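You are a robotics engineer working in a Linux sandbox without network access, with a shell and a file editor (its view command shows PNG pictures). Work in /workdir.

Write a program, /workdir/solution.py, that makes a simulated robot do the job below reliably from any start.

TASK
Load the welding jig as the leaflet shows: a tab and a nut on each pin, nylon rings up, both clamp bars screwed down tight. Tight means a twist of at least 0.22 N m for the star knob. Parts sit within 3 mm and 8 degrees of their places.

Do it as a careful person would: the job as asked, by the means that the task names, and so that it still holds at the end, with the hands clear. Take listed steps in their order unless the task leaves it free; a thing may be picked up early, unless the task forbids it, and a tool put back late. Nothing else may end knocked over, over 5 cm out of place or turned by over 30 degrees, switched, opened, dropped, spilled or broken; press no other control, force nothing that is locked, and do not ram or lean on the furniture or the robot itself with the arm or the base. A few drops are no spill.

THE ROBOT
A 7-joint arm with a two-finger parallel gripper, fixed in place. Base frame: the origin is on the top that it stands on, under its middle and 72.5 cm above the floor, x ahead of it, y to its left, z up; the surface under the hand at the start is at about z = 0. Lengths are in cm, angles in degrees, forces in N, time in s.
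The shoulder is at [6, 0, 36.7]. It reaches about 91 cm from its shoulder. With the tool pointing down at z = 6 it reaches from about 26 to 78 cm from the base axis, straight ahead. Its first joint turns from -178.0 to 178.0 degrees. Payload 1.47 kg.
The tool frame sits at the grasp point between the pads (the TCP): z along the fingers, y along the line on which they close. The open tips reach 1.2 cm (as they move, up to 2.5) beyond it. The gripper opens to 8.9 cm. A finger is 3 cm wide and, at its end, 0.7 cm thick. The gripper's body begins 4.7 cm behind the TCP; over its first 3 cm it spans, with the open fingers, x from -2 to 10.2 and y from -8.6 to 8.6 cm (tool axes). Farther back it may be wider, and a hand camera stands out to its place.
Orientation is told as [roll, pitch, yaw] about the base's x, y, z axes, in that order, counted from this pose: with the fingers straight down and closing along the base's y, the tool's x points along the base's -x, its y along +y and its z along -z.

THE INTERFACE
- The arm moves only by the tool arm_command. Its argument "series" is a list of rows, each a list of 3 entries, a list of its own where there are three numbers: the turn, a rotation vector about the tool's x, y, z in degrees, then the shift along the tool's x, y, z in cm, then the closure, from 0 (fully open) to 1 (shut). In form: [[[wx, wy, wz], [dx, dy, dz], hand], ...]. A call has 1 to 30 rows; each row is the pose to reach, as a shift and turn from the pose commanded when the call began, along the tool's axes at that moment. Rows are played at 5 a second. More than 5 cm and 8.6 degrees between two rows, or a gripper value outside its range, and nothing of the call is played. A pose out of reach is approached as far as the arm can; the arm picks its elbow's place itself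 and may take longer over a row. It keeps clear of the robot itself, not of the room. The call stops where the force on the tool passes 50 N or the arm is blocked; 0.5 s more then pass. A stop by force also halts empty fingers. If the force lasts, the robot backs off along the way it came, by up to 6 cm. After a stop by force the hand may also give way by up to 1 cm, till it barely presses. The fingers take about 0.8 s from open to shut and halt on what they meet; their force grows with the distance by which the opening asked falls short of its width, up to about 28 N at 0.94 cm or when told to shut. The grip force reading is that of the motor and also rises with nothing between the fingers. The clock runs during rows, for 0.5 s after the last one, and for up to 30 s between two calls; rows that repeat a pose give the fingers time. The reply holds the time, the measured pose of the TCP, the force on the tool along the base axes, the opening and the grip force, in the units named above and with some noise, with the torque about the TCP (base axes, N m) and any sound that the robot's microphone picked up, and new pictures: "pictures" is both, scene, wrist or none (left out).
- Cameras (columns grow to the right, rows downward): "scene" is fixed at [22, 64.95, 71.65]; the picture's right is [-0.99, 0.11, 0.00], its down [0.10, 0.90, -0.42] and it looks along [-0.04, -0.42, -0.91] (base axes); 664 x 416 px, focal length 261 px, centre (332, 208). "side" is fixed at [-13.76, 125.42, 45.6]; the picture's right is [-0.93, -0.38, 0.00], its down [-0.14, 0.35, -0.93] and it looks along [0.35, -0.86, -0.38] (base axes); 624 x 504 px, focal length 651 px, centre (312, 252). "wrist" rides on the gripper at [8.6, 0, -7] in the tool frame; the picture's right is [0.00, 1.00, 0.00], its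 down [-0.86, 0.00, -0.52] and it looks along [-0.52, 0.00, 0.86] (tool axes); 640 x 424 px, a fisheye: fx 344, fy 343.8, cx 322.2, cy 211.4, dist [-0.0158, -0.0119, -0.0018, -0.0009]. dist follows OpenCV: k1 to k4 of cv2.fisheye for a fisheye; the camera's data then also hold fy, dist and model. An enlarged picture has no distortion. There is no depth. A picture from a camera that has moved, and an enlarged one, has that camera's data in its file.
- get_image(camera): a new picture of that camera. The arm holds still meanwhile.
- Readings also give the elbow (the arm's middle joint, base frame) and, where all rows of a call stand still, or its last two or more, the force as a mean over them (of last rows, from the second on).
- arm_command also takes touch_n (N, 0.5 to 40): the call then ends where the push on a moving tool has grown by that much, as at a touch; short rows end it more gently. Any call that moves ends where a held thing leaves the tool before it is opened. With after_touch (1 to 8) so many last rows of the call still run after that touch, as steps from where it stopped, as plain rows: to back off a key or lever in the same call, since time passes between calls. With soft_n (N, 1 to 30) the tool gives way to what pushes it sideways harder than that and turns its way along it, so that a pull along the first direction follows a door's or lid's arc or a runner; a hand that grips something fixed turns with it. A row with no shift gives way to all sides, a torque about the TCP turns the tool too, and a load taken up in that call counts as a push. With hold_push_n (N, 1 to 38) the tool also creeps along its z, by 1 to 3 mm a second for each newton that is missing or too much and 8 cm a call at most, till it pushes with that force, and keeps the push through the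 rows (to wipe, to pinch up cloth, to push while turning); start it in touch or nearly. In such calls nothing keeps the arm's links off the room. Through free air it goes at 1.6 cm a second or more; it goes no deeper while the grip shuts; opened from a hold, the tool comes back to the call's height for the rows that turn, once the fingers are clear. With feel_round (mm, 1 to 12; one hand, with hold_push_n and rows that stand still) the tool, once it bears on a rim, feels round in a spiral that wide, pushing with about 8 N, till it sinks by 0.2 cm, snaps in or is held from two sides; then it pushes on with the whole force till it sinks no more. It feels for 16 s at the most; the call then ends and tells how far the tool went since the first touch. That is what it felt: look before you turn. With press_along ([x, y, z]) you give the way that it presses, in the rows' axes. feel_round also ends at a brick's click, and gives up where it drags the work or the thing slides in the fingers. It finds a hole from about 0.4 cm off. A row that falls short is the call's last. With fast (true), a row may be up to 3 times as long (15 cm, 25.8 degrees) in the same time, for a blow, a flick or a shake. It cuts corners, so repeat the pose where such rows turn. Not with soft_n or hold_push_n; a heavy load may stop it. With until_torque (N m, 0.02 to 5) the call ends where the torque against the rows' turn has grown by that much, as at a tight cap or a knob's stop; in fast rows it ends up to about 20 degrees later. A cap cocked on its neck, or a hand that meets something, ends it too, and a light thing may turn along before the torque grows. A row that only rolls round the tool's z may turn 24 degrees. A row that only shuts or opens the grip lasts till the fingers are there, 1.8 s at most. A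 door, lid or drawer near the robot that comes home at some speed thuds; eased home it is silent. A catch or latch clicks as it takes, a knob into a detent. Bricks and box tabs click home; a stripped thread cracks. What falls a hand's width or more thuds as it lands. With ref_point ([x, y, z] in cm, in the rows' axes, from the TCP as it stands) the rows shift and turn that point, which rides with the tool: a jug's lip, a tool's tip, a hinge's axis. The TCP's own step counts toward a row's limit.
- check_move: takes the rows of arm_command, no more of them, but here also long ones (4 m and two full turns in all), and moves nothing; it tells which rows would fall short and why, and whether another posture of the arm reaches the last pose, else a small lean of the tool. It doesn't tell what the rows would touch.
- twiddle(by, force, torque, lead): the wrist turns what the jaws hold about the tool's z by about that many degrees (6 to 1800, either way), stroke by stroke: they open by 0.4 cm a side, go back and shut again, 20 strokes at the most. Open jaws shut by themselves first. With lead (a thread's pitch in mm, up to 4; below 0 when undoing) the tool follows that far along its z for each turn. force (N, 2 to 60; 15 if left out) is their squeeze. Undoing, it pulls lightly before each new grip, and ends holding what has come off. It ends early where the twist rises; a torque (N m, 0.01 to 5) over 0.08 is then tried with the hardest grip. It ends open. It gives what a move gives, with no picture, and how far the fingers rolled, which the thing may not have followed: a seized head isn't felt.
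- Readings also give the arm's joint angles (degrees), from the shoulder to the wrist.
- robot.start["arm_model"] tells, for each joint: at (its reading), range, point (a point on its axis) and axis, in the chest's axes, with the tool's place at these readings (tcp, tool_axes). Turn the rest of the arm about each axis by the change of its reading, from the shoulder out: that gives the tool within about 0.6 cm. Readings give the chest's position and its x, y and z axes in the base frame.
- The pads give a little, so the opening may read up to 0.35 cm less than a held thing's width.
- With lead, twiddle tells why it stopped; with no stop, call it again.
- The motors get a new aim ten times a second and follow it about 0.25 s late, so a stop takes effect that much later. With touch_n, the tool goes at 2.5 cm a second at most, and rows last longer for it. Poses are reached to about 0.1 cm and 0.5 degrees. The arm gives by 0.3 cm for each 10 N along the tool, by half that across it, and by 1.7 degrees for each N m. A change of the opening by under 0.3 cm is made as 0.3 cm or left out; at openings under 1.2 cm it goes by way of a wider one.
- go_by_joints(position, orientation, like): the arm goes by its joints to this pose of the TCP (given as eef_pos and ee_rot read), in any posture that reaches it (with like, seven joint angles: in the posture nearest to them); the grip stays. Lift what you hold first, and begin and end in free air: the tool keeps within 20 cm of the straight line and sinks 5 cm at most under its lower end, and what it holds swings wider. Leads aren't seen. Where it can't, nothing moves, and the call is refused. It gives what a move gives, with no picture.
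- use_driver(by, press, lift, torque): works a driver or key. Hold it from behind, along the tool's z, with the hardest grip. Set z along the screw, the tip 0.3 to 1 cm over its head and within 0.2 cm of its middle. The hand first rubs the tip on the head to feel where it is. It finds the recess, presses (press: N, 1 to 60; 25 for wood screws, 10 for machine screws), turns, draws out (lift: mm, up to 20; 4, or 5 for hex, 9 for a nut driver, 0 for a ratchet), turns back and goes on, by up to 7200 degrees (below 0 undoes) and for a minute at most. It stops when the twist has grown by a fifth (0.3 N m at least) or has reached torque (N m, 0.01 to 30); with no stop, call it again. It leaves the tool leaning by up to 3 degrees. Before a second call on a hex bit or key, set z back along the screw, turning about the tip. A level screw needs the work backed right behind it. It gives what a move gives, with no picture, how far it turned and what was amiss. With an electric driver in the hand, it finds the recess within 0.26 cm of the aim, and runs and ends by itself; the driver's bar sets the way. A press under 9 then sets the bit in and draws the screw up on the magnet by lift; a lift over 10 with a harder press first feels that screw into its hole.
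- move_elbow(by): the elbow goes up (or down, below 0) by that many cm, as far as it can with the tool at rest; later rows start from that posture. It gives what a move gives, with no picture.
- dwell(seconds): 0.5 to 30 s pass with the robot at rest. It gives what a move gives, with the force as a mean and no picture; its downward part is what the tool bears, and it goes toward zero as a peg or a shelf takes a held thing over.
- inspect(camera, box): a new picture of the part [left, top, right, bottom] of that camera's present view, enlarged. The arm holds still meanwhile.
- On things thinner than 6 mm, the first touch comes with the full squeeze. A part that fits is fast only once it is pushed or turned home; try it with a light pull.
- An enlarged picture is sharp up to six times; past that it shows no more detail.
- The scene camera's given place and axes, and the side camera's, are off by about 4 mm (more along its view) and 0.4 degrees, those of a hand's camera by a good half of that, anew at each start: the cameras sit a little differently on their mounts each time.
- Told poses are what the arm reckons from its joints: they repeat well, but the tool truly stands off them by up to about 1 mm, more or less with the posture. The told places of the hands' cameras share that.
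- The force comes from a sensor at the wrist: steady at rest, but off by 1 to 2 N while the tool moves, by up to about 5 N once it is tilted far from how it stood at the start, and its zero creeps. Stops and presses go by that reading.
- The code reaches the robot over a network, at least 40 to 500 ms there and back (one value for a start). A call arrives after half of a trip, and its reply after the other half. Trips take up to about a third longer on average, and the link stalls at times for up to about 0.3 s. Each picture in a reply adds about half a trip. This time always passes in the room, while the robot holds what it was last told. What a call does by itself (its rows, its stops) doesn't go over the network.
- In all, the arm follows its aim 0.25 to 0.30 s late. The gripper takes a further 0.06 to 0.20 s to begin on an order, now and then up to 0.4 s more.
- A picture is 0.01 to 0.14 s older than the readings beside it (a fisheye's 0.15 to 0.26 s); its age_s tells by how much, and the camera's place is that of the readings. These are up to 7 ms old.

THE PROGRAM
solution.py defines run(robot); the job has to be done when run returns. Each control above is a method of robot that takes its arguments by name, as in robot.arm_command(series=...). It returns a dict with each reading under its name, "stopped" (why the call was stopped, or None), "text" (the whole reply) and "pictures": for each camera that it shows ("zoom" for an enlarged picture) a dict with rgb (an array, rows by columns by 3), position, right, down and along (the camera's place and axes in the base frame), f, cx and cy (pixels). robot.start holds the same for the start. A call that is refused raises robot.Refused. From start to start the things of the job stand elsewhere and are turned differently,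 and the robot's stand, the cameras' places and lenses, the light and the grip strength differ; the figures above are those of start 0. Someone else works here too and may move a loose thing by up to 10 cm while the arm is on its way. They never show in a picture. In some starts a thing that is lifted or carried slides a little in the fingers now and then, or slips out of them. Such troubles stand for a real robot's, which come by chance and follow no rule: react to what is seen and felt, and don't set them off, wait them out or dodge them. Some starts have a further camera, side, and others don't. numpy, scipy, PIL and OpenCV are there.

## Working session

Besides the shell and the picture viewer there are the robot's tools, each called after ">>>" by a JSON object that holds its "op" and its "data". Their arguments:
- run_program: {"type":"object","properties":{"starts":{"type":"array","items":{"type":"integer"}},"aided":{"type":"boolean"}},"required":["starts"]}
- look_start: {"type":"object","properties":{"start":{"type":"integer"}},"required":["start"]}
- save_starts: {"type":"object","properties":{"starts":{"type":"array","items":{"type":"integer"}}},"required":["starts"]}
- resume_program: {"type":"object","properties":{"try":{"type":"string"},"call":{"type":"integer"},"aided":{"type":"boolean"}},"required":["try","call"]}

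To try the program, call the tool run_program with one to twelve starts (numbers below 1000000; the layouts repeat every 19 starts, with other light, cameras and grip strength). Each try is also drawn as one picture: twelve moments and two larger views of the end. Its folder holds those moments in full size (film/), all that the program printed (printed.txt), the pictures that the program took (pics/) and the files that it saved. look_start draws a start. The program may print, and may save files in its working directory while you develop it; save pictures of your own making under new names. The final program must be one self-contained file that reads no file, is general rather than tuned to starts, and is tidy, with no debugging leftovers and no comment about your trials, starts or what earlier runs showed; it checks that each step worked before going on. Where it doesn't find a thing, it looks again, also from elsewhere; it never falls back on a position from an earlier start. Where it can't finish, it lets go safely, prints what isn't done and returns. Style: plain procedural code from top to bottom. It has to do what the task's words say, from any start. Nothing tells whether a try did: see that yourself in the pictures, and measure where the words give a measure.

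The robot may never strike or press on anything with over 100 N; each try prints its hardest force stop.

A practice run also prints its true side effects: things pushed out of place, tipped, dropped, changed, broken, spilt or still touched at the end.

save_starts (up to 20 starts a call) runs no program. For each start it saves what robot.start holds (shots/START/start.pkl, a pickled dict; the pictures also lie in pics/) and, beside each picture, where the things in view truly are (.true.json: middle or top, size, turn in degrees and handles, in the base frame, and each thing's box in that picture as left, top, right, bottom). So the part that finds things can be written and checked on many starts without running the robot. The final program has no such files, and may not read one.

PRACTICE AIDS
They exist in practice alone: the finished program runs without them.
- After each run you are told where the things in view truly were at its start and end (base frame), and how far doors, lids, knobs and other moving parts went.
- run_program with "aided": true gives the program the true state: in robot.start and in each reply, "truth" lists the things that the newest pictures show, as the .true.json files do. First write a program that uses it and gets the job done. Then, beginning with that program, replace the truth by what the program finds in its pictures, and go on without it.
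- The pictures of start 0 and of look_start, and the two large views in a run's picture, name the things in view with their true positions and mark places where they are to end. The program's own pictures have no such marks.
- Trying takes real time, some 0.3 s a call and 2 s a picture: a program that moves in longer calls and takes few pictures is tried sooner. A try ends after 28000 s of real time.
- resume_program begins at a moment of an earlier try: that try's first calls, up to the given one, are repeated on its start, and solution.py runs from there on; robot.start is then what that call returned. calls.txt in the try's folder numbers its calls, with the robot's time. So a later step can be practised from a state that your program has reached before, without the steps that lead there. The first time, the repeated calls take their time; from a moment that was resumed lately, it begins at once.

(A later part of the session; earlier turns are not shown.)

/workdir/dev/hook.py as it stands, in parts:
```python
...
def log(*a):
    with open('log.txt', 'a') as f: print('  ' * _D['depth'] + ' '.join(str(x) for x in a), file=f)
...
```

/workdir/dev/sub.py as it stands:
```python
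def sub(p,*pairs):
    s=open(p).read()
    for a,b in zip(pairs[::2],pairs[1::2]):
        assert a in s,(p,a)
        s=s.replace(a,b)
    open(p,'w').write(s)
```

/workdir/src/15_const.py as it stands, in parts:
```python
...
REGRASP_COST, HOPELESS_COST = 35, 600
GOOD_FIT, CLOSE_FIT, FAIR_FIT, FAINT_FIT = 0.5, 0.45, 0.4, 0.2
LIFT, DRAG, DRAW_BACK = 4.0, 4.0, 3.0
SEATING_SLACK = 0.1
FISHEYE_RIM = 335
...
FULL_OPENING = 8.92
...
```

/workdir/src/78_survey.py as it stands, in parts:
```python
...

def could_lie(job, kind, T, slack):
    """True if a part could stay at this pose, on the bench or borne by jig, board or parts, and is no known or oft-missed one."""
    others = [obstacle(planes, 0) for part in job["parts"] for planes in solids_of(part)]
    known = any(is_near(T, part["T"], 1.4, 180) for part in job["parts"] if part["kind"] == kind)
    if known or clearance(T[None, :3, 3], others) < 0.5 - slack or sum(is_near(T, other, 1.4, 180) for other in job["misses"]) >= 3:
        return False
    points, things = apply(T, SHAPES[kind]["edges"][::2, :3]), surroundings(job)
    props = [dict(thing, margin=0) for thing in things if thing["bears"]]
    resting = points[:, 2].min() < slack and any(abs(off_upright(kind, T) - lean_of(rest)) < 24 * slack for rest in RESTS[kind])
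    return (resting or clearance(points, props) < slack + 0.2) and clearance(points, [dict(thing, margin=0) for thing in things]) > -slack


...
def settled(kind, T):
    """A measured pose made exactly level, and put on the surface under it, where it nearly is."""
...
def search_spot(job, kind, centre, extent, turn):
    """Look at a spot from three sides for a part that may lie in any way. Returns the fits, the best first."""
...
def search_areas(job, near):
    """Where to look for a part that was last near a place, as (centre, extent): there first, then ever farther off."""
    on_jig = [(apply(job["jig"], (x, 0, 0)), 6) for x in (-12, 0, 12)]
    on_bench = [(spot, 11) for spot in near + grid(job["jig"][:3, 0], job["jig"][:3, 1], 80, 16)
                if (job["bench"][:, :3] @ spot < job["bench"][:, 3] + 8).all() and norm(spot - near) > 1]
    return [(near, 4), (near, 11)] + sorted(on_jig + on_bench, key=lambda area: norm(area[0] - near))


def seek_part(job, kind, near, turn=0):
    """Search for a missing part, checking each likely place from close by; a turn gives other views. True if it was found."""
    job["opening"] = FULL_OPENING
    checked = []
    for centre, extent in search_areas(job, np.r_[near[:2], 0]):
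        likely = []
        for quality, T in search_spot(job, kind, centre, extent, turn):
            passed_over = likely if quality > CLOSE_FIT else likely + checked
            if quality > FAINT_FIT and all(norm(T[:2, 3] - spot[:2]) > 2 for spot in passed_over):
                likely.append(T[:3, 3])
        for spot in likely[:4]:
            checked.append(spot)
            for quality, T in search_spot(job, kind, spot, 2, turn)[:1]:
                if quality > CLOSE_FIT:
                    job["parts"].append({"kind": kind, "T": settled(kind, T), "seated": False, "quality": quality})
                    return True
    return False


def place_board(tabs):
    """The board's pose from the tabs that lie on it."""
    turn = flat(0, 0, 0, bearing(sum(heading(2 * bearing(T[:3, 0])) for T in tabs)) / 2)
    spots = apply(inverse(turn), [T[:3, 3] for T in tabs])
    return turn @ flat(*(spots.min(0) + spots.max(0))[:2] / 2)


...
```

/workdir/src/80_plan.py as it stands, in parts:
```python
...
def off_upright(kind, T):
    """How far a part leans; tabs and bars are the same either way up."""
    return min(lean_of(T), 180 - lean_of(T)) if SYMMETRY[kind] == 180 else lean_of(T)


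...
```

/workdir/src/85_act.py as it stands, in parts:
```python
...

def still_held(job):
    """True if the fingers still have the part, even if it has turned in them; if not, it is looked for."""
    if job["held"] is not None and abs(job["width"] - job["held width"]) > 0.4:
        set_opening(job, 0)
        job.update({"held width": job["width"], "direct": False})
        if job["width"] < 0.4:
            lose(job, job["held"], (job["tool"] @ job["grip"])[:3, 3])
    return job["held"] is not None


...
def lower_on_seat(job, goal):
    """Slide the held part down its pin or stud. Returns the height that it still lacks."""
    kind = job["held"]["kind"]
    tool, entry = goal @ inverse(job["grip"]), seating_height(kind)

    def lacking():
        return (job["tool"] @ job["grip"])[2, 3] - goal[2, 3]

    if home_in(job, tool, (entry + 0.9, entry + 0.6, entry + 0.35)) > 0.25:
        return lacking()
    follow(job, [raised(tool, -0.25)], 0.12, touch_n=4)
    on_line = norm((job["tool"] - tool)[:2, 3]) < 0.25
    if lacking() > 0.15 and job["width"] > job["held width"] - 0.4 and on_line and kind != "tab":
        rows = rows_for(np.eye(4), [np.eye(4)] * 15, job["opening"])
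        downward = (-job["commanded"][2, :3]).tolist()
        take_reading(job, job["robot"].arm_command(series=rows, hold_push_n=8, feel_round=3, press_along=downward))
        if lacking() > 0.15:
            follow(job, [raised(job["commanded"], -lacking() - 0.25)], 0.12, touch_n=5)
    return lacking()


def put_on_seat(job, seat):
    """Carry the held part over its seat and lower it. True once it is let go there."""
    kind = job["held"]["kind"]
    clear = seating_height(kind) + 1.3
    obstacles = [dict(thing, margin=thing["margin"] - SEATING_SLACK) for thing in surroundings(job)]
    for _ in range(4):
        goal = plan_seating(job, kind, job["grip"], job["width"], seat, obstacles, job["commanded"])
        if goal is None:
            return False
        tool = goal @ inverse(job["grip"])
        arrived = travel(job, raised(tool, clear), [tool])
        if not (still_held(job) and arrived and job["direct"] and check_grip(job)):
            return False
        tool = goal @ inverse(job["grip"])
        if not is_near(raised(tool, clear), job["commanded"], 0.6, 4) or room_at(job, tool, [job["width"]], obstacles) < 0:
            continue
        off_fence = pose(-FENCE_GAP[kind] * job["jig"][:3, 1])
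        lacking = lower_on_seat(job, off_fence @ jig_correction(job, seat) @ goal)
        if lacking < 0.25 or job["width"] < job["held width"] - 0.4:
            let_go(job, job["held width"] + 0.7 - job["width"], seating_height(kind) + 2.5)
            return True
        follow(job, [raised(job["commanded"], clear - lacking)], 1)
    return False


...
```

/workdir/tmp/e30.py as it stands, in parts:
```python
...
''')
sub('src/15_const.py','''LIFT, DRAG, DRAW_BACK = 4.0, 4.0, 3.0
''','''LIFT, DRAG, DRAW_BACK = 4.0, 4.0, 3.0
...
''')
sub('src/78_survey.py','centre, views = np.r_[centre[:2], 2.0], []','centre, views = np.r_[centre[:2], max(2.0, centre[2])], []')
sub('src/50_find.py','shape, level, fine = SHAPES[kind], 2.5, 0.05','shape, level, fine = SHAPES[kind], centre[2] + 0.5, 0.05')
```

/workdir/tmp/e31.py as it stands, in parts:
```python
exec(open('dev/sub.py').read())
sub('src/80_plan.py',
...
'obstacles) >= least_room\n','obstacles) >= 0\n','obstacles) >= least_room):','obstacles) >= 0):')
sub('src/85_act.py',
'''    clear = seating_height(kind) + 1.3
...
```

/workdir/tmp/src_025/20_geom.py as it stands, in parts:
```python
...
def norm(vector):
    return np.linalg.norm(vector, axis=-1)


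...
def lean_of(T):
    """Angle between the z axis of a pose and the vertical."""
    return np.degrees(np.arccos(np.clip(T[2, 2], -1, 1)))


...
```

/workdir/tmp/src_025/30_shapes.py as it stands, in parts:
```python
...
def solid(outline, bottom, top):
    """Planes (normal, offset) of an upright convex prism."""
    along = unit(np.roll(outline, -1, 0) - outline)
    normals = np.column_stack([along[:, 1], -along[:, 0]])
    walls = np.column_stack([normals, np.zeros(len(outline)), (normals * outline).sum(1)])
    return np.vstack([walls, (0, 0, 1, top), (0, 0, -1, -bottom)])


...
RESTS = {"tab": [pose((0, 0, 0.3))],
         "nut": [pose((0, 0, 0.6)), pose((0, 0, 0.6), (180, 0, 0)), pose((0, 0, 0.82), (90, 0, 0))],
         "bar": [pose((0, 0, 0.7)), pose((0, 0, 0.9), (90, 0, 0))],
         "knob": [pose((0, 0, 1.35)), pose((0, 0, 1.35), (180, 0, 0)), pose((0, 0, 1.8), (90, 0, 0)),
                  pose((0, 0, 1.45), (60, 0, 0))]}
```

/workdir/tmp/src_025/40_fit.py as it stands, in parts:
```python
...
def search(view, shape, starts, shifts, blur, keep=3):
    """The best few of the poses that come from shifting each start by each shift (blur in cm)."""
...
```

```bash
cd /workdir && sed -n 562,1930p runs/026_start52/log.txt | grep -n "> search_spot\|locate\|> pick\|> lose\|seek_part\|dislodge\|plan_drag\|< fill\|> fill\|seen_on_seat" | sed -E 's/view[0-9]+,? ?//g; s/ +/ /g' | cut -c1-210 | awk '/search_spot/{next} {print}' | head -90
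```

```text
1: > lose <tab [40.38 24.62 3.77 | az 90.0 lean 0.1]> [40.17 24.62 3.1 ]
2: > seek_part tab [40.17 24.62 0. ]
23: - locate tab () [40.17 24.62 2. ] 4 => ((0.36, [36.38 28.62 1.59 | az 0.2 lean 3.9]), (0.28, [36.28 28.25 7.20 | az 4.6 lean 86.4]), (0.24, [43.86 24.88 2.97 | az 90.1 lean 17.5]), (0.22, [36.95 25.07 3.58 
45: - locate tab () [36.38 28.62 2. ] 2 => ((0.37, [36.11 30.53 3.12 | az 0.5 lean 88.4]), (0.35, [37.13 30.53 3.33 | az 1.9 lean 88.4]), (0.34, [36.31 30.54 3.41 | az -179.4 lean 91.5]), (0.33, [34.96 30.52 3.
67: - locate tab () [43.86 24.88 2.97] 2 => ((0.30, [44.07 25.99 3.72 | az -0.2 lean 19.6]), (0.28, [44.62 26.03 2.93 | az -0.0 lean 21.7]), (0.26, [41.86 25.96 3.27 | az 0.7 lean 17.1]), (0.26, [41.98 24.87 3.
89: - locate tab () [36.95 25.07 3.58] 2 => ((0.36, [38.52 25.08 5.62 | az 90.0 lean 88.0]), (0.32, [35.47 25.96 4.46 | az 0.5 lean 49.8]), (0.32, [35.47 25.96 4.47 | az 0.4 lean 50.0]), (0.31, [35.56 25.96 4.5
111: - locate tab () [39.79 28.3 4.61] 2 => ((0.46, [42.01 28.84 6.56 | az 5.8 lean 78.0]), (0.43, [41.65 28.81 6.43 | az 7.8 lean 78.0]), (0.41, [38.03 28.78 6.35 | az 7.5 lean 78.0]), (0.40, [41.01 27.05 5.90
113: < seek_part => True (57.6s)
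115: > pick <tab [42.01 28.84 6.43 | az 5.8 lean 78.0]> [40.17 24.62 3.10 | az 90.1 lean 0.0]
159: > pick <tab [35.18 28.58 6.43 | az 5.2 lean 78.0]> [40.17 24.62 3.10 | az 90.1 lean 0.0]
203: > pick <tab [13.16 23.38 2.32 | az 86.2 lean 0.3]> [40.17 24.62 3.10 | az 90.1 lean 0.0]
244: - seen_on_seat <tab [40.35 24.70 3.37 | az 90.1 lean 0.1]> [40.17 24.62 3.10 | az 90.1 lean 0.0] => True 
246:< fill => <tab [40.38 24.69 3.25 | az 89.9 lean 1.4]> (156.3s)
247:> fill tab [48.17 24.63 3.10 | az 90.1 lean 0.0]
248: > pick <tab [29.71 28.49 6.43 | az 5.0 lean 78.0]> [48.17 24.63 3.10 | az 90.1 lean 0.0]
264: > dislodge <tab [30.06 28.60 6.43 | az 6.1 lean 78.0]>
265: - plan_drag <tab [30.06 28.60 6.43 | az 6.1 lean 78.0]> => ([31.77 29.00 11.88 | az 48.4 lean 0.0], [3.06 2.57 0. ]) 
270: > lose <tab [30.06 28.60 6.43 | az 6.1 lean 78.0]> [30.06 28.6 6.43]
271: > seek_part tab [30.06 28.6 0. ]
292: - locate tab () [30.06 28.6 2. ] 4 => ((0.33, [27.19 24.97 3.38 | az 90.2 lean 14.3]), (0.33, [27.19 24.99 3.39 | az 90.3 lean 14.2]), (0.29, [27.37 24.94 3.51 | az 90.1 lean 4.2]), (0.29, [26.02 31.41 3.5
314: - locate tab () [27.19 24.97 3.38] 2 => ((0.31, [26.36 25.96 3.19 | az 0.3 lean 4.8]), (0.30, [27.33 24.89 3.82 | az 90.3 lean 6.4]), (0.30, [27.28 25.02 3.93 | az 90.5 lean 10.7]), (0.30, [27.28 25.02 3.9
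336: - locate tab () [26.02 31.41 3.57] 2 => ((0.31, [25.72 31.49 4.68 | az 172.2 lean 83.6]), (0.30, [27.87 30.82 4.03 | az 176.3 lean 96.4]), (0.30, [24.90 31.27 4.82 | az 17.6 lean 74.0]), (0.30, [28.10 31.4
358: - locate tab () [26.11 28.88 7.73] 2 => ((0.32, [24.00 28.81 4.62 | az 0.1 lean 85.9]), (0.29, [27.58 28.83 4.77 | az 4.5 lean 85.6]), (0.29, [25.54 30.38 4.97 | az -0.4 lean 90.4]), (0.29, [28.40 28.84 4.
380: - locate tab () [33.82 25.87 3.56] 2 => ((0.20, [31.81 27.01 6.02 | az 0.5 lean 70.5]), (0.15, [35.82 24.88 3.27 | az 91.1 lean 25.0]), (0.14, [35.93 24.80 1.82 | az 85.9 lean 5.6]), (0.14, [35.93 24.80 1.
402: - locate tab () [30.06 28.6 2. ] 11 => ((0.34, [21.11 24.68 3.11 | az 89.8 lean 6.0]), (0.33, [27.63 24.60 2.20 | az 90.6 lean 7.2]), (0.32, [27.63 24.60 2.27 | az 90.6 lean 7.5]), (0.32, [27.42 24.99 3.64
424: - locate tab () [21.11 24.68 3.11] 2 => ((0.34, [22.41 25.93 3.47 | az 0.1 lean 1.0]), (0.34, [22.41 25.93 3.47 | az 0.1 lean 1.0]), (0.34, [22.41 25.93 3.47 | az -179.9 lean 1.0]), (0.32, [20.38 24.97 2.9
446: - locate tab () [18.83 25.14 3.46] 2 => ((0.32, [18.88 24.16 5.30 | az 96.0 lean 74.8]), (0.31, [20.98 24.78 1.90 | az 89.8 lean 12.4]), (0.29, [18.53 26.58 3.71 | az 107.8 lean 75.5]), (0.29, [19.02 23.12
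468: - locate tab () [36.24 24.76 2. ] 2 => ((0.34, [36.32 26.38 2.58 | az 0.1 lean 30.9]), (0.33, [34.76 25.03 5.08 | az 90.2 lean 53.2]), (0.29, [35.46 25.95 3.53 | az -179.8 lean 1.0]), (0.29, [35.44 25.97 3
490: - locate tab () [35.67 24.62 2. ] 6 => ((0.30, [41.02 28.31 4.96 | az 2.2 lean 87.1]), (0.29, [31.14 28.26 4.66 | az 178.5 lean 86.7]), (0.25, [39.74 25.96 4.22 | az -0.1 lean 6.5]), (0.20, [37.61 28.28 5.
512: - locate tab () [41.02 28.31 4.96] 2 => ((0.35, [40.68 27.04 5.95 | az 0.2 lean 74.7]), (0.34, [39.50 28.80 6.98 | az 175.9 lean 77.6]), (0.29, [41.01 28.70 4.00 | az 0.2 lean 89.6]), (0.29, [41.84 26.23 5
534: - locate tab () [31.14 28.26 4.66] 2 => ((0.33, [30.55 30.41 3.59 | az -0.2 lean 90.6]), (0.31, [31.29 30.42 3.03 | az -0.6 lean 90.6]), (0.28, [33.24 29.61 6.18 | az 173.5 lean 85.0]), (0.28, [30.54 26.14
556: - locate tab () [39.74 25.96 4.22] 2 => ((0.33, [40.02 26.73 5.89 | az 0.1 lean 66.5]), (0.32, [38.89 26.05 5.42 | az -2.1 lean 31.1]), (0.31, [38.12 26.08 5.78 | az -0.8 lean 14.7]), (0.31, [38.87 26.07 5
578: - locate tab () [23.67 24.6 2. ] 6 => ((0.34, [20.83 24.71 3.27 | az 89.3 lean 8.7]), (0.33, [27.37 24.91 2.84 | az 90.2 lean 10.0]), (0.32, [28.35 25.95 3.34 | az -179.9 lean 4.6]), (0.31, [24.33 25.92 3.
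600: - locate tab () [24.33 25.92 3.47] 2 => ((0.30, [22.60 25.84 3.98 | az -4.1 lean 27.9]), (0.30, [26.33 26.01 3.26 | az -0.1 lean 10.1]), (0.30, [26.33 26.01 3.26 | az -0.1 lean 10.1]), (0.28, [26.31 25.91 
622: - locate tab () [14.06 28.58 2. ] 11 => ((0.48, [5.16 34.83 0.72 | az 85.7 lean 2.7]), (0.48, [5.16 34.83 0.72 | az 85.6 lean 2.7]), (0.47, [16.00 33.97 0.88 | az 85.4 lean 3.0]), (0.47, [16.00 33.97 0.88 
644: - locate tab () [ 5.16 34.83 2. ] 2 => ((0.49, [6.96 36.89 4.25 | az 161.0 lean 73.6]), (0.47, [7.08 36.78 4.60 | az 14.6 lean 73.6]), (0.30, [5.87 33.90 3.11 | az 86.4 lean 34.8]), (0.27, [5.55 34.63 0.80
646: < seek_part => True (233.7s)
648: < dislodge => None (234.1s)
649: > pick <tab [6.96 36.89 4.15 | az 161.0 lean 73.6]> [48.17 24.63 3.10 | az 90.1 lean 0.0]
660: > pick <tab [6.96 36.89 4.15 | az 161.0 lean 73.6]> [48.17 24.63 3.10 | az 90.1 lean 0.0]
668: > pick <tab [6.96 36.89 4.15 | az 161.0 lean 73.6]> [48.17 24.63 3.10 | az 90.1 lean 0.0]
676: > dislodge <tab [6.96 36.89 4.15 | az 161.0 lean 73.6]>
677: - plan_drag <tab [6.96 36.89 4.15 | az 161.0 lean 73.6]> => ([7.69 36.05 9.92 | az 87.3 lean 0.0], [0.69 3.94 0. ]) 
682: > lose <tab [6.96 36.89 4.15 | az 161.0 lean 73.6]> [ 6.96 36.89 4.15]
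684: > seek_part tab [ 6.96 36.89 0. ]
705: - locate tab () [ 6.96 36.89 2. ] 4 => ((0.78, [5.12 34.56 0.16 | az 86.0 lean 6.8]), (0.29, [10.79 35.63 2.44 | az -4.2 lean 15.0]), (0.28, [8.27 35.78 2.23 | az -4.1 lean 4.6]), (0.26, [10.87 35.63 1.96 
727: - locate tab () [ 5.12 34.56 2. ] 2 => ((0.29, [6.00 34.67 2.42 | az 86.1 lean 28.5]), (0.29, [6.74 36.58 4.30 | az 14.7 lean 73.7]), (0.28, [6.01 34.68 2.36 | az 85.7 lean 28.5]), (0.26, [6.26 33.71 3.16 
749: - locate tab () [10.79 35.63 2.44] 2 => ((0.48, [11.61 35.02 0.25 | az 175.7 lean 10.0]), (0.46, [11.55 35.03 0.36 | az -4.3 lean 13.2]), (0.37, [10.12 36.92 3.38 | az 160.9 lean 75.5]), (0.36, [11.26 36.9
751: < seek_part => True (21.8s)
753: < dislodge => None (21.9s)
754: > pick <tab [11.61 35.02 0.25 | az 175.7 lean 10.0]> [48.17 24.63 3.10 | az 90.1 lean 0.0]
757: > pick <tab [11.61 35.02 0.25 | az 175.7 lean 10.0]> [48.17 24.63 3.10 | az 90.1 lean 0.0]
760: > pick <tab [11.61 35.02 0.25 | az 175.7 lean 10.0]> [48.17 24.63 3.10 | az 90.1 lean 0.0]
763: > dislodge <tab [11.61 35.02 0.25 | az 175.7 lean 10.0]>
764: - plan_drag <tab [11.61 35.02 0.25 | az 175.7 lean 10.0]> => ([11.37 33.11 3.32 | az 80.8 lean 0.0], [0.69 3.94 0. ]) 
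771: > lose <tab [11.61 35.02 0.25 | az 175.7 lean 10.0]> [12.38 39.06 0.43]
773: > seek_part tab [12.38 39.06 0. ]
794: - locate tab () [12.38 39.06 2. ] 4 => ((0.32, [11.22 39.04 0.15 | az 176.1 lean 7.1]), (0.29, [13.97 37.11 1.47 | az -3.9 lean 3.3]), (0.29, [13.97 37.11 1.47 | az 176.1 lean 3.3]), (0.29, [12.73 38.86 0.
816: - locate tab () [11.22 39.04 2. ] 2 => ((0.29, [9.45 37.75 2.21 | az 83.3 lean 93.0]), (0.28, [9.17 39.10 0.90 | az -4.0 lean 11.9]), (0.27, [9.17 39.10 0.90 | az 176.0 lean 11.9]), (0.27, [12.71 38.85 0.8
838: - locate tab () [13.97 37.11 2. ] 2 => ((0.29, [16.28 38.63 0.44 | az 176.4 lean 3.2]), (0.29, [16.28 38.63 0.43 | az -3.6 lean 3.2]), (0.29, [16.28 38.63 0.43 | az -3.5 lean 3.1]), (0.29, [16.28 38.63 0.4
860: - locate tab () [16.38 37.74 2. ] 2 => ((0.40, [16.26 38.68 0.23 | az -3.8 lean 5.4]), (0.39, [17.08 37.73 0.27 | az 86.6 lean 4.7]), (0.39, [17.08 37.73 0.27 | az 86.6 lean 4.7]), (0.36, [17.08 37.72 0.30
882: - locate tab () [ 9.53 37.74 2.34] 2 => ((0.28, [9.65 37.38 3.20 | az 81.4 lean 71.9]), (0.28, [7.16 39.22 0.61 | az -3.7 lean 5.9]), (0.28, [7.16 39.22 0.61 | az 176.3 lean 5.9]), (0.28, [9.72 37.31 3.45 
904: - locate tab () [12.38 39.06 2. ] 11 => ((0.43, [6.03 36.20 0.22 | az 85.9 lean 7.5]), (0.41, [17.18 37.70 0.41 | az 86.5 lean 9.4]), (0.39, [23.07 30.83 4.34 | az 0.7 lean 74.5]), (0.37, [17.11 37.68 0.67
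926: - locate tab () [ 6.03 36.2 2. ] 2 => ((0.36, [7.10 37.49 2.64 | az 86.6 lean 33.9]), (0.35, [7.09 37.48 2.67 | az 86.7 lean 33.8]), (0.32, [7.24 37.48 3.02 | az 86.3 lean 25.2]), (0.32, [7.24 37.48 3.03 |
948: - locate tab () [23.07 30.83 4.34] 2 => ((0.29, [23.54 31.25 3.88 | az 172.6 lean 74.8]), (0.29, [25.26 30.11 4.12 | az 166.3 lean 79.1]), (0.29, [25.14 30.95 5.04 | az 164.1 lean 74.8]), (0.28, [21.10 30.
970: - locate tab () [16.52 28.61 2. ] 2 => ((0.41, [18.82 29.08 3.10 | az 86.2 lean 88.8]), (0.40, [18.63 27.45 3.69 | az 90.1 lean 88.3]), (0.37, [18.02 26.68 3.17 | az 92.4 lean 66.2]), (0.35, [16.41 26.15 0
1019: - locate tab () [ 6.95 39.28 2. ] 2 => ((0.33, [8.96 37.59 3.32 | az 87.8 lean 82.9]), (0.31, [7.06 37.77 2.63 | az 86.2 lean 35.7]), (0.29, [8.50 37.11 3.19 | az 70.3 lean 66.2]), (0.29, [5.93 37.62 1.90
1041: - locate tab () [12.4 23.06 2. ] 11 => ((0.42, [21.00 24.37 1.51 | az 90.3 lean 0.4]), (0.42, [21.00 24.37 1.51 | az 90.3 lean 0.6]), (0.38, [16.35 26.06 0.81 | az 86.2 lean 2.4]), (0.38, [16.35 26.05 0.8
1062: - locate tab () [21. 24.37 2. ] 2 => ((0.37, [20.98 24.58 1.53 | az 90.1 lean 2.0]), (0.31, [20.93 24.39 2.27 | az 90.1 lean 23.0]), (0.29, [22.69 25.57 4.62 | az 4.7 lean 30.4]), (0.28, [19.27 26.50 3.74
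1084: - locate tab () [16.35 26.06 2. ] 2 => ((0.41, [17.95 25.63 3.13 | az 87.8 lean 65.7]), (0.41, [17.90 25.81 3.24 | az 91.1 lean 65.7]), (0.37, [16.31 26.00 0.67 | az 86.2 lean 2.6]), (0.36, [18.63 24.19 2
1112: - locate tab () [ 9.55 23.22 3.05] 2 => ((0.31, [8.14 24.15 3.54 | az 167.9 lean 73.8]), (0.28, [8.58 25.43 2.13 | az -5.2 lean 12.8]), (0.27, [10.52 25.33 1.94 | az -4.4 lean 8.5]), (0.27, [9.04 24.03 3.
1134: - locate tab () [16.01 34. 2. ] 2 => ((0.36, [15.96 34.01 0.38 | az 176.0 lean 3.1]), (0.31, [15.80 36.15 3.08 | az 86.8 lean 47.5]), (0.31, [15.80 36.15 3.08 | az 86.8 lean 47.5]), (0.30, [17.00 36.04 0.
1163: - locate tab () [12.36 55.06 2. ] 11 => ((0.12, [17.20 44.19 0.92 | az 84.5 lean 9.5]), (0.11, [3.15 48.63 0.57 | az 11.9 lean 10.5]), (0.10, [18.86 44.08 0.50 | az 59.4 lean 2.3]), (0.09, [9.44 44.07 0.6
1185: - locate tab () [28.38 39.08 2. ] 11 => ((0.38, [17.23 37.71 0.70 | az 87.1 lean 4.6]), (0.35, [17.39 37.72 1.00 | az 86.6 lean 4.6]), (0.30, [17.27 35.95 1.07 | az 84.9 lean 3.2]), (0.30, [17.27 35.94 1.
1207: - locate tab () [17.27 35.94 2. ] 2 => ((0.38, [16.99 37.72 0.35 | az 86.4 lean 3.7]), (0.38, [16.99 37.72 0.35 | az 86.4 lean 3.7]), (0.37, [15.85 34.00 0.37 | az 176.2 lean 3.1]), (0.36, [18.17 37.67 1.
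1229: - locate tab () [18.58 33.08 2.73] 2 => ((0.34, [17.96 35.05 2.41 | az 86.2 lean 72.9]), (0.32, [16.66 32.78 0.66 | az 86.2 lean 11.1]), (0.30, [19.49 32.04 3.14 | az 79.0 lean 78.0]), (0.30, [18.77 33.92
1251: - locate tab () [30.13 31.68 3.56] 2 => ((0.30, [28.71 29.96 5.31 | az 12.9 lean 80.1]), (0.30, [32.29 30.18 4.10 | az 167.1 lean 80.1]), (0.28, [32.09 30.20 4.01 | az 12.7 lean 80.1]), (0.27, [31.30 31.0
1273: - locate tab () [33.5 31.67 3.5 ] 2 => ((0.33, [35.71 31.21 3.48 | az 0.9 lean 73.7]), (0.31, [35.33 30.99 4.89 | az 18.0 lean 73.7]), (0.30, [35.43 30.16 4.00 | az 167.7 lean 79.5]), (0.30, [35.61 31.00 
1295: - locate tab () [23.67 24.6 2. ] 6 => ((0.36, [27.32 24.68 2.32 | az 88.6 lean 14.8]), (0.33, [27.26 24.37 1.59 | az 90.1 lean 1.8]), (0.33, [27.26 24.37 1.59 | az 90.1 lean 1.8]), (0.33, [27.26 24.37 1.5
1317: - locate tab () [27.32 24.68 2.32] 2 => ((0.30, [27.41 24.54 2.76 | az 90.4 lean 4.4]), (0.30, [27.28 24.56 2.23 | az 89.5 lean 15.4]), (0.29, [27.37 24.53 2.53 | az 91.7 lean 16.2]), (0.29, [27.27 24.56 
1339: - locate tab () [28.4 23.08 2. ] 11 => ((0.63, [40.09 15.53 0.41 | az 93.4 lean 1.6]), (0.44, [21.03 24.18 1.83 | az 90.4 lean 12.7]), (0.40, [39.34 15.90 1.28 | az 90.3 lean 5.1]), (0.40, [39.34 15.90 1.
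1361: - locate tab () [40.09 15.53 2. ] 2 => ((0.73, [40.12 15.64 0.55 | az 92.3 lean 3.3]), (0.73, [40.12 15.64 0.55 | az 92.3 lean 3.3]), (0.35, [40.99 16.97 0.42 | az -179.9 lean 1.4]), (0.31, [39.21 14.72 0
1363: < seek_part => True (324.7s)
1365: < dislodge => None (324.8s)
1366: > pick <tab [40.12 15.64 0.30 | az 92.3 lean 0.0]> [48.17 24.63 3.10 | az 90.1 lean 0.0]
```

```bash
cd /workdir && cat > tmp/t32.py <<'EOF'
import glob,re
rows=[]
for f in sorted(glob.glob('runs/0[12]*/log.txt')):
    L=open(f).read().split('\n')
    for i,l in enumerate(L):
        if 'seek_part  => True' in l:
            loc=next(x for x in L[i::-1] if '- locate' in x)
            m=re.search(r'locate (\w+).*=> \(\(([\d.]+), \[(\S+) (\S+) (\S+) \| az (\S+) lean ([\d.]+)',loc)
            if not m: continue
            kind,q,x,y,z,az,lean=m.groups(); res='?'
            for k in L[i+1:]:
                if '> lose' in k or '> dislodge' in k: res='LOST' if 'lose' in k else 'DISL'; break
                if '< pick  => True' in k: res='ok'; break
                if '< fill' in k: res='ok*'; break
            rows.append((float(q),kind,z,lean,res,f[5:-8],i))
for r in sorted(rows): print(*r)
EOF
python3 tmp/t32.py | awk '{ if ($1<0.66 || $5!~/^ok/) print }' ; python3 tmp/t32.py | wc -l
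```

```text
0.45 nut 2.15 104.0 DISL 018_start26 5688
0.45 tab 7.80 71.0 DISL 018_start27 1138
0.46 knob 1.12 55.1 DISL 018_start29 4046
0.46 nut 1.60 70.7 ok* 018_start26 5902
0.46 nut 3.11 75.4 LOST 018_start26 1332
0.46 nut 3.91 2.8 ok* 025_start48 583
0.46 nut 4.00 3.5 ok* 025_start48 451
0.46 tab 3.43 77.8 DISL 018_start27 1508
0.46 tab 6.56 78.0 ok 026_start52 673
0.47 nut 2.46 91.8 ok 020_start25 395
0.47 nut 5.39 73.8 ok 018_start28 1007
0.47 tab 4.07 74.1 DISL 018_start27 893
0.48 nut 1.91 103.4 DISL 018_start26 5624
0.48 tab 0.25 10.0 DISL 026_start52 1311
0.49 nut 3.80 3.3 ok* 025_start52 699
0.49 tab 4.25 73.6 DISL 026_start52 1206
0.5 nut 0.64 105.2 DISL 018_start26 5521
0.51 bar 3.94 71.9 ok 018_start24 730
0.51 nut 2.47 71.0 DISL 018_start26 2100
0.51 nut 2.54 70.9 DISL 018_start26 1921
0.51 tab 3.04 89.3 ok* 018_start27 1642
0.52 bar 0.85 89.6 ok 020_start32 1351
0.52 tab 3.30 73.7 DISL 018_start27 978
0.53 nut 0.51 1.6 ok 018_start29 1303
0.53 nut 0.82 91.3 ok 020_start32 555
0.53 nut 1.01 106.8 DISL 018_start26 5781
0.54 bar 0.83 94.3 ok 020_start32 1441
0.54 nut 0.53 0.7 ok 018_start29 724
0.54 nut 1.85 104.3 ok 018_start26 1586
0.55 nut 0.47 0.7 ok 018_start29 1485
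0.55 nut 0.50 0.9 ok 018_start29 803
0.55 nut 0.51 0.7 ok 018_start29 1641
0.55 nut 0.53 1.0 ok 018_start29 1720
0.55 nut 0.81 91.1 ok 018_start29 1990
0.55 tab 3.07 73.8 DISL 018_start27 825
0.56 nut 0.48 1.1 ok 018_start29 985
0.56 nut 0.50 1.1 ok 018_start29 1798
0.56 nut 0.51 0.7 ok 018_start29 1063
0.56 nut 0.54 0.4 ok 018_start29 1563
0.56 nut 0.54 1.1 ok 018_start29 1147
0.56 nut 0.54 2.9 ok 020_start33 928
0.56 nut 0.84 89.6 ok 018_start29 1902
0.56 nut 3.79 1.1 ok* 018_start31 720
0.56 nut 3.85 0.9 ok 018_start31 795
0.56 nut 4.09 0.6 ok 018_start31 630
0.56 nut 4.18 92.4 ok 020_start26 822
0.57 nut 0.49 0.4 ok 018_start29 907
0.57 nut 0.50 1.0 ok 018_start29 1225
0.57 nut 0.56 0.1 ok 018_start29 1407
0.57 nut 0.79 92.0 ok 020_start32 830
0.58 nut 0.52 0.4 ok 018_start28 2142
0.58 nut 0.79 91.8 ok 020_start29 1135
0.58 nut 0.81 89.9 ok 020_start33 1018
0.58 tab 2.35 43.4 ok 026_start52 479
0.59 bar 0.79 90.2 ok 020_start25 1558
0.59 bar 0.90 89.7 ok 020_start32 2379
0.59 tab 2.54 0.9 LOST 026_start52 341
0.59 tab 3.06 0.9 ok* 016_start16 251
0.59 tab 3.07 0.5 ok* 020_start32 175
0.6 bar 0.85 89.4 ok 020_start32 2064
0.6 bar 0.85 89.4 ok* 020_start32 3072
0.6 nut 0.79 89.5 ok 020_start26 1062
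0.6 nut 2.11 0.7 ok 018_start25 455
0.61 bar 0.83 88.6 ok 020_start32 2610
0.61 bar 0.84 88.8 ok 020_start32 2764
0.61 knob 6.06 0.6 ok 020_start26 1856
0.61 nut 0.52 0.6 ok 018_start28 2688
0.61 nut 0.52 0.8 ok 018_start28 3158
0.61 nut 0.54 0.5 ok 018_start28 2376
0.61 nut 0.55 0.3 ok 018_start28 2844
0.61 nut 0.82 92.1 DISL 020_start33 798
0.62 bar 0.81 89.8 ok 020_start25 2049
0.62 bar 0.86 89.1 ok 020_start25 2526
0.62 nut 0.52 0.2 ok 018_start28 3001
0.62 nut 0.52 0.3 ok 018_start28 1985
0.62 nut 0.52 0.5 ok 018_start28 2610
0.62 nut 0.53 0.3 ok 018_start28 3079
0.62 nut 0.54 0.5 ok 018_start28 2455
0.62 nut 0.56 0.3 ok 018_start29 629
0.62 nut 0.60 3.0 ok 018_start25 686
0.62 nut 0.78 88.9 ok 020_start26 899
0.62 tab 2.53 1.8 ok 026_start52 407
0.62 tab 2.78 28.1 ok 018_start27 281
0.63 bar 0.85 89.6 ok 020_start32 1987
0.63 knob 1.69 53.7 DISL 021_start0 1195
0.63 nut 0.51 0.7 ok 018_start28 2766
0.63 nut 0.53 0.0 ok 018_start28 3237
0.63 nut 0.53 1.0 ok 018_start28 2533
0.63 nut 0.54 0.4 ok 018_start28 2063
0.63 nut 2.13 0.6 ok 020_start28 539
0.63 nut 3.95 0.9 ok 020_start32 742
0.64 bar 3.46 31.2 ok 020_start29 1503
0.64 knob 1.73 93.7 ok 018_start30 1324
0.64 knob 1.77 93.6 ok 018_start30 1082
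0.64 knob 1.85 93.6 LOST 020_start33 1345
0.64 nut 0.49 0.2 ok 018_start28 1828
0.64 nut 0.49 0.7 ok 020_start32 982
0.64 nut 0.52 0.2 ok 018_start28 2298
0.64 nut 0.53 0.2 ok 018_start28 2923
0.64 nut 0.53 0.3 ok 018_start28 1593
0.64 nut 0.54 0.1 ok 018_start28 1671
0.64 nut 0.54 0.3 ok 018_start28 1907
0.64 nut 0.54 0.9 ok 020_start29 1213
0.64 nut 0.57 1.0 ok 018_start29 410
0.64 nut 0.59 0.4 ok* 018_start28 3316
0.64 tab 1.42 23.6 ok 020_start32 293
0.65 bar 0.74 0.3 ok 016_start16 623
0.65 knob 1.62 94.3 ok 018_start31 1140
0.65 knob 1.81 94.0 ok 018_start24 1119
0.65 nut 0.30 2.1 ok 018_start31 472
0.65 nut 0.47 0.4 ok 018_start28 1750
0.65 nut 0.50 0.8 ? 021_start0 1256
0.65 nut 0.52 0.5 ok 020_start28 728
0.65 nut 0.53 0.1 ok 018_start28 2220
0.65 nut 0.58 0.4 ok 018_start28 1513
0.65 nut 2.13 1.1 ok 020_start29 1012
0.65 nut 4.28 0.8 ok 020_start33 553
0.66 nut 0.53 0.6 DISL 019_start0 168
0.69 knob 1.38 58.2 DISL 020_start29 2254
0.7 nut 2.07 0.7 DISL 020_start25 661
0.7 tab 1.91 0.9 DISL 018_start27 466
0.7 tab 1.93 0.7 DISL 018_start27 405
0.71 knob 1.36 59.1 DISL 020_start29 2176
0.71 nut 2.12 0.3 LOST 018_start26 498
0.72 nut 0.55 0.6 ? 021_start14 602
0.72 nut 2.13 0.8 LOST 018_start26 440
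0.72 nut 2.16 0.7 DISL 020_start29 946
0.74 bar 0.92 89.7 LOST 020_start28 2540
0.74 nut 2.14 0.3 LOST 018_start26 381
0.74 tab 1.01 18.8 ? 019_start0 348
0.75 knob 1.39 0.7 LOST 018_start24 1264
0.77 knob 1.25 2.7 DISL 021_start14 545
0.77 knob 1.27 2.2 DISL 019_start0 282
0.78 knob 1.30 0.8 DISL 021_start0 379
0.89 bar 0.64 0.4 DISL 019_start0 225
0.9 bar 0.74 0.3 DISL 024_start43 55
267
```

```bash
cd /workdir && sed -n 56,83p src/30_shapes.py && sed -n 124,130p src/30_shapes.py && sed -n 156,170p src/30_shapes.py && cat dev/inject.py
```

```text
def jig_shape():
    plate = rectangle(-PLATE[0], PLATE[0], PLATE[1], PLATE[2])
    fence = rectangle(-FENCE[0], FENCE[0], FENCE[1], FENCE[2])
    edges = [loop(plate, PLATE_TOP, 0.5), line((-FENCE[0], FENCE[2], FENCE_TOP), (FENCE[0], FENCE[2], FENCE_TOP), 1.0)]
    solids = [solid(plate, 0, PLATE_TOP), solid(fence, PLATE_TOP, FENCE_TOP)]
    rods = []
    for x in (1 - PLATE[0], PLATE[0] - 1):
        edges += [circle(SCREW[0], SCREW[1], 12, x, y) for y in (PLATE[1] + 1, PLATE[2] - 1)]
    for x in PINS:
        pad = rectangle(x - PAD[0], x + PAD[0], -PAD[1], PAD[1])
        edges.append(prism_edges(pad, PLATE_TOP, PAD_TOP, 0.35))
        solids += [solid(pad, PLATE_TOP, PAD_TOP), solid(polygon(PIN_RADIUS, 8, x), PAD_TOP, PIN_TOP)]
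        rods.append((x, 0, PIN_RADIUS, PAD_TOP + 0.8, PIN_TOP - 0.5))
    for x in STUDS:
        solids.append(solid(polygon(STUD_RADIUS, 8, x, STUD_Y), PLATE_TOP, STUD_TOP))
        rods.append((x, STUD_Y, STUD_RADIUS, PLATE_TOP + 0.3, STUD_TOP - 0.3))
    return make_shape(edges, solids, rods)


def jig_outline():
    """All edges of the jig, closely spaced, also those that are too faint to fit."""
    boxes = [(rectangle(-PLATE[0], PLATE[0], PLATE[1], PLATE[2]), 0, PLATE_TOP),
             (rectangle(-FENCE[0], FENCE[0], FENCE[1], FENCE[2]), PLATE_TOP, FENCE_TOP)]
    boxes += [(rectangle(x - PAD[0], x + PAD[0], -PAD[1], PAD[1]), PLATE_TOP, PAD_TOP) for x in PINS]
    tips = [circle(PIN_RADIUS, PIN_TOP - 0.2, 16, x) for x in PINS] + [circle(STUD_RADIUS, STUD_TOP, 16, x, STUD_Y) for x in STUDS]
    return make_shape([JIG["edges"]] + tips + [prism_edges(*box, 0.1) for box in boxes], JIG["solids"], JIG["rods"])


def board_shape():
    """The board with a riser under each tab; x runs along the tabs."""
    boxes = [(rectangle(-8.8, 8.8, -7.5, 7.5), 0, BOARD_TOP)]
    boxes += [(rectangle(x - 2.4, x + 2.4, y - 1.2, y + 1.2), BOARD_TOP, RISER_TOP) for x in (-4.6, 4.6) for y in (-4, 4)]
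    return make_shape([prism_edges(*box, 0.1) for box in boxes], [solid(*box) for box in boxes])


JIG = jig_shape()
JIG_OUTLINE = jig_outline()
LEAFLET = leaflet_shape()
BOARD = board_shape()
SHAPES = {"tab": tab_shape(), "nut": nut_shape(), "bar": bar_shape(), "knob": knob_shape()}
RESTS = {"tab": [pose((0, 0, 0.3))],
         "nut": [pose((0, 0, 0.6)), pose((0, 0, 0.6), (180, 0, 0)), pose((0, 0, 0.82), (90, 0, 0))],
         "bar": [pose((0, 0, 0.7)), pose((0, 0, 0.9), (90, 0, 0))],
         "knob": [pose((0, 0, 1.35)), pose((0, 0, 1.35), (180, 0, 0)), pose((0, 0, 1.8), (90, 0, 0)),
                  pose((0, 0, 1.45), (60, 0, 0))]}


# practice drops (development only)
import random as _rnd
_I={'n':0,'dropped':set()}
_follow=follow
def follow(job, waypoints, stride=4.5, **o):
    if job['held'] is not None and stride==2.5 and _I.get('armed') and job['commanded'][2,3]<20 and waypoints[-1][2,3]<20:
        _I['armed']=False
        poses=stepped(job['commanded'],waypoints,stride)
        over=[i for i,T in enumerate(poses) if over_jig(job,T@job['grip'])]
        u=_I['rng'].random()
        k=_I['rng'].choice(over) if over and u<0.7 else _I['rng'].randrange(len(poses))
        if k>2: _follow(job,poses[:k-1],stride)
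        part=poses[max(0,k-1):k+1]; part=stepped(job['commanded'],part,stride); w=job['width']
        rows=rows_for(job['commanded'],part+[part[-1]]*3,w+0.9)
        take_reading(job,job['robot'].arm_command(series=rows),part[-1]); set_opening(job,0)
        log('INJECTED DROP',job['held']['kind'],apply(inverse(job['jig']),(job['tool']@job['grip'])[:3,3]))
        return False
    return _follow(job,waypoints,stride,**o)
_fill=fill
def fill(job,kind,seat):
    _I.setdefault('rng',_rnd.Random(int(abs(job['jig'][0,3])*1000)+SEED))
    _I['armed']=_I['rng'].random()<RATE[kind]
    return _fill(job,kind,seat)
def tighten(job,knob,seat): return True
def true_loose(job,kind):
    r=job['robot'].get_image(camera='wrist'); L=r['truth']; L=L['things'] if isinstance(L,dict) else L
    if isinstance(L,dict): L=sum((v['things'] if isinstance(v,dict) else v for v in L.values()),[])
    L=[t for t in L if t['name'].endswith(kind)]
    return [t for t in L if all(norm(np.array(t['centre'])-p['T'][:3,3])>0.7 for p in job['parts'] if p['kind']==kind)]
```

```bash
cd /workdir && cat > tmp/e32.py <<'EOF'
exec(open('dev/sub.py').read())
sub('src/30_shapes.py','[solid(*box) for box in boxes])','[solid(outline, -3, top) for outline, _, top in boxes])')
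s=open('src/78_survey.py').read()
a=s.index('def seek_part('); b=s.index('def place_board(')
s=s[:a]+'''def close_fits(job, kind, near, turn):
    """Go through the search areas, checking each likely spot from close by. Yields (areas done, quality, pose)."""
    checked = []
    for done, (centre, extent) in enumerate(search_areas(job, np.r_[near[:2], 0])):
        likely = []
        for quality, T in search_spot(job, kind, centre, extent, turn):
            passed_over = likely if quality > CLOSE_FIT else likely + checked
            if quality > FAINT_FIT and all(norm(T[:2, 3] - spot[:2]) > 2 for spot in passed_over):
                likely.append(T[:3, 3])
        for spot in likely[:4]:
            checked.append(spot)
            for quality, T in search_spot(job, kind, spot, 2, turn)[:1]:
                yield done, quality, T


def seek_part(job, kind, near, turn=0):
    """Search for a missing part; a turn gives other views. True if it was found.

    A weak fit that leans is believed only once the nearby areas have shown nothing better.
    """
    job["opening"] = FULL_OPENING
    fits = []
    for done, quality, T in close_fits(job, kind, near, turn):
        if quality > CLOSE_FIT:
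            fits.append((quality if lies_level(kind, T, 8) else quality - LEANING_DOUBT, quality, T))
        if fits and (fits[-1][0] > CLOSE_FIT or done > 4):
            break
    if fits:
        _, quality, T = max(fits, key=lambda entry: entry[0])
        job["parts"].append({"kind": kind, "T": settled(kind, T), "seated": False, "quality": quality})
    return bool(fits)


'''+s[b:]
open('src/78_survey.py','w').write(s)
sub('src/78_survey.py','''def could_lie(job''','''def lies_level(kind, T, tolerance):
    """True if a part leans as it would on a level surface."""
    return any(abs(off_upright(kind, T) - lean_of(rest)) < tolerance for rest in RESTS[kind])


def could_lie(job''',
'any(abs(off_upright(kind, T) - lean_of(rest)) < 24 * slack for rest in RESTS[kind])\n    return (resting','lies_level(kind, T, 24 * slack)\n    return (resting')
sub('src/15_const.py','GOOD_FIT, CLOSE_FIT, FAIR_FIT, FAINT_FIT = 0.5, 0.45, 0.4, 0.2\n','GOOD_FIT, CLOSE_FIT, FAIR_FIT, FAINT_FIT = 0.5, 0.45, 0.4, 0.2\nLEANING_DOUBT = 0.11\n')
sub('src/85_act.py',
'''def still_held(job):''','''def has_slipped(job):
    """True if the fingers have closed further since they took the part."""
    return job["width"] < job["held width"] - 0.4


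def still_held(job):''',
'(entry + 0.9, entry + 0.6, entry + 0.35)) > 0.25:','(entry + 0.9, entry + 0.6, entry + 0.35)) > 0.25 or has_slipped(job):',
'job["width"] > job["held width"] - 0.4 and on_line','not has_slipped(job) and on_line',
'if lacking < 0.25 or job["width"] < job["held width"] - 0.4:','if lacking < 0.25 or has_slipped(job):')
EOF
python3 tmp/e32.py && dev/build.sh && sed -n 2050,2112p runs/026_start52/log.txt | grep -v "view\|travel\|look_at" | sed -E 's/ M \[[^]]*\]//' | cut -c1-170 | head -30; sed -n 325,356p runs/026_start48/log.txt | grep -v "view\|travel\|look_at" | sed -E 's/ M \[[^]]*\]//' | cut -c1-170
```

```text
1860 solution.py
  < put_on_seat  => False (11.3s)
  > pick <nut [28.12 16.76 0.60 | az -9.8 lean 0.0]> [23.17 24.60 4.00 | az 0.1 lean 0.0]
    - plan_grasp <nut [28.12 16.76 0.60 | az -9.8 lean 0.0]> [23.17 24.60 4.00 | az 0.1 lean 0.0] => {tool: [28.12 16.76 2.65 | az -69.8 lean 0.0], cost: 7.04, width: 1.6
      . t2272 [28.09 16.73 6.65 | az -69.7 lean 0.1] w3.23 F [-0.9, -0.6, 0.5] J [46, 8, -6, 166, 11, 5, 98]  g0
    - look_again <nut [28.12 16.76 0.60 | az -9.8 lean 0.0]> => True 
    - plan_grasp <nut [28.09 16.75 0.60 | az -8.7 lean 0.0]> [23.17 24.60 4.00 | az 0.1 lean 0.0] => {tool: [28.09 16.75 2.65 | az -68.7 lean 0.0], cost: 6.42, width: 1.6
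    . t2273 [28.10 16.74 6.65 | az -68.7 lean 0.1] w3.23 F [-0.7, -0.1, 0.4] J [46, 8, -6, 166, 11, 5, 98]  g0
    . t2275 [28.09 16.78 4.63 | az -68.7 lean 0.1] w3.23 F [-1.0, -0.3, 0.8] J [40, 15, 0, 165, 14, 0, 95]  g0
    . t2276 [28.10 16.77 3.93 | az -68.7 lean 0.1] w3.23 F [-0.8, -0.3, 0.6] J [39, 17, 1, 164, 15, -1, 94] stopped in row 4: the force on the tool changed by as much as 
    . t2278 [28.05 16.76 4.00 | az -68.7 lean 0.2] w3.23 F [-0.9, -0.5, 1.0] J [39, 17, 1, 164, 15, -1, 94]  g0
    . t2279 [28.06 16.76 4.00 | az -68.7 lean 0.1] w3.23 F [-0.8, -0.4, 1.0] J [39, 17, 1, 164, 15, -1, 94]  g0
    . t2280 [28.08 16.72 6.62 | az -68.7 lean 0.0] w3.23 F [-0.9, -0.1, 0.5] J [47, 9, -6, 166, 12, 4, 97]  g0
  < pick  => False 
  > pick <nut [41.18 35.62 0.60 | az 21.2 lean 0.0]> [23.17 24.60 4.00 | az 0.1 lean 0.0]
    - plan_grasp <nut [41.18 35.62 0.60 | az 21.2 lean 0.0]> [23.17 24.60 4.00 | az 0.1 lean 0.0] => {tool: [41.18 35.62 2.65 | az -38.8 lean 0.0], cost: 6.35, width: 1.6
      . t2283 [41.14 35.62 6.73 | az -38.7 lean 0.1] w3.23 F [-1.2, -0.3, 0.8] J [49, 32, -3, 120, 4, 26, 80]  g0
    - look_again <nut [41.18 35.62 0.60 | az 21.2 lean 0.0]> => True 
    - plan_grasp <nut [41.20 35.72 0.60 | az 21.3 lean 0.0]> [23.17 24.60 4.00 | az 0.1 lean 0.0] => {tool: [41.20 35.72 2.65 | az -38.7 lean 0.0], cost: 5.05, width: 1.6
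    . t2285 [41.11 35.72 6.71 | az -38.7 lean 0.1] w3.23 F [-0.6, -0.4, 0.9] J [49, 32, -3, 120, 4, 26, 81]  g0
    . t2286 [41.21 35.74 4.64 | az -38.7 lean 0.1] w3.23 F [-0.6, -0.3, 0.5] J [49, 36, -3, 119, 4, 24, 80]  g0
    . t2288 [41.20 35.74 2.69 | az -38.7 lean 0.1] w3.23 F [-1.1, -0.3, 0.6] J [48, 39, -3, 119, 5, 22, 80]  g0
    . t2290 [41.21 35.74 2.69 | az -38.7 lean 0.1] w1.63 F [-1.0, -0.2, 0.6] J [48, 39, -3, 119, 5, 22, 80]  g28
    . t2292 [41.16 35.67 6.66 | az -38.7 lean 0.1] w1.63 F [-1.0, -0.6, 0.3] J [49, 32, -3, 120, 4, 26, 80]  g27
    - still_held  => True 
  < pick  => True 
  > put_on_seat [23.17 24.60 4.00 | az 0.1 lean 0.0]
      . t2297 [23.21 24.52 8.99 | az 0.0 lean 0.2] w1.63 F [-0.9, -0.5, 0.7] J [50, 4, 4, 163, 0, 12, 55]  g28
    - still_held  => True 
    - check_grip  => True 
      grip change [-0.21 -0.07  0.24] [-0.38 -0.23 -0.09]
  > check_seated <nut [24.57 26.29 3.95 | az 29.9 lean 0.1]> [24.42 26.39 4.00 | az -90.2 lean 0.0]
    - jig_correction [24.42 26.39 4.00 | az -90.2 lean 0.0] => [0.14 -0.08 -0.02 | az 0.0 lean 0.0] 
    - seen_on_seat <nut [24.57 26.29 3.95 | az 29.9 lean 0.1]> [24.42 26.39 4.00 | az -90.2 lean 0.0] => True 
  < check_seated  => True 
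< fill  => <nut [24.51 26.30 3.88 | az -90.9 lean 1.2]> (1.4s)
> fill nut [24.40 18.39 4.00 | az -90.2 lean 0.0]
  > pick <nut [35.11 11.05 0.60 | az 59.9 lean 0.0]> [24.40 18.39 4.00 | az -90.2 lean 0.0]
    - plan_grasp <nut [35.11 11.05 0.60 | az 59.9 lean 0.0]> [24.40 18.39 4.00 | az -90.2 lean 0.0] => {tool: [34.91 11.05 2.87 | az -0.1 lean 10.0], cost: 11.47, width: 
      . t247 [34.88 11.01 6.81 | az -0.1 lean 10.1] w3.17 F [-0.5, 0.6, 0.3] J [36, 13, -3, 165, 31, -9, 1]  g0
    - look_again <nut [35.11 11.05 0.60 | az 59.9 lean 0.0]> => True 
    - plan_grasp <nut [35.34 10.76 0.60 | az 59.2 lean 0.0]> [24.40 18.39 4.00 | az -90.2 lean 0.0] => {tool: [35.15 10.76 2.87 | az -0.8 lean 10.0], cost: 11.46, width: 
    . t250 [35.07 10.73 6.85 | az -0.9 lean 10.0] w3.17 F [-0.6, 0.9, 0.2] J [35, 13, -3, 165, 31, -8, 1]  g0
    . t251 [35.16 10.81 4.88 | az -0.9 lean 10.1] w3.17 F [-0.4, 0.8, 0.4] J [27, 19, 3, 164, 27, -13, 4]  g0
    . t253 [35.15 10.74 2.85 | az -0.9 lean 10.0] w3.17 F [-0.5, 0.8, 0.2] J [20, 26, 9, 162, 29, -19, 1]  g0
    . t255 [35.14 10.73 2.85 | az -0.9 lean 10.0] w1.65 F [-0.6, 1.0, 0.3] J [21, 26, 9, 162, 29, -19, 1]  g28
    . t257 [35.08 10.76 6.92 | az -0.8 lean 10.1] w1.65 F [-0.7, 0.3, 0.7] J [34, 13, -1, 164, 37, -8, -3]  g28
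    - still_held  => True 
  < pick  => True 
  > put_on_seat [24.40 18.39 4.00 | az -90.2 lean 0.0]
      . t264 [24.23 18.33 8.83 | az 88.4 lean 10.0] w1.65 F [-0.4, 1.0, -0.3] J [2, 14, 49, 153, 137, -10, -176]  g28
    - still_held  => True 
  < put_on_seat  => False 
  > set_down [24.40 18.39 4.00 | az -90.2 lean 0.0]
    - plan_grasp <nut [36.90 18.85 0.60 | az 91.5 lean 0.0]> [24.40 18.39 4.00 | az -90.2 lean 0.0] 50 => {tool: [36.74 18.75 2.87 | az 31.5 lean 10.0], cost: 12.87, widt
```

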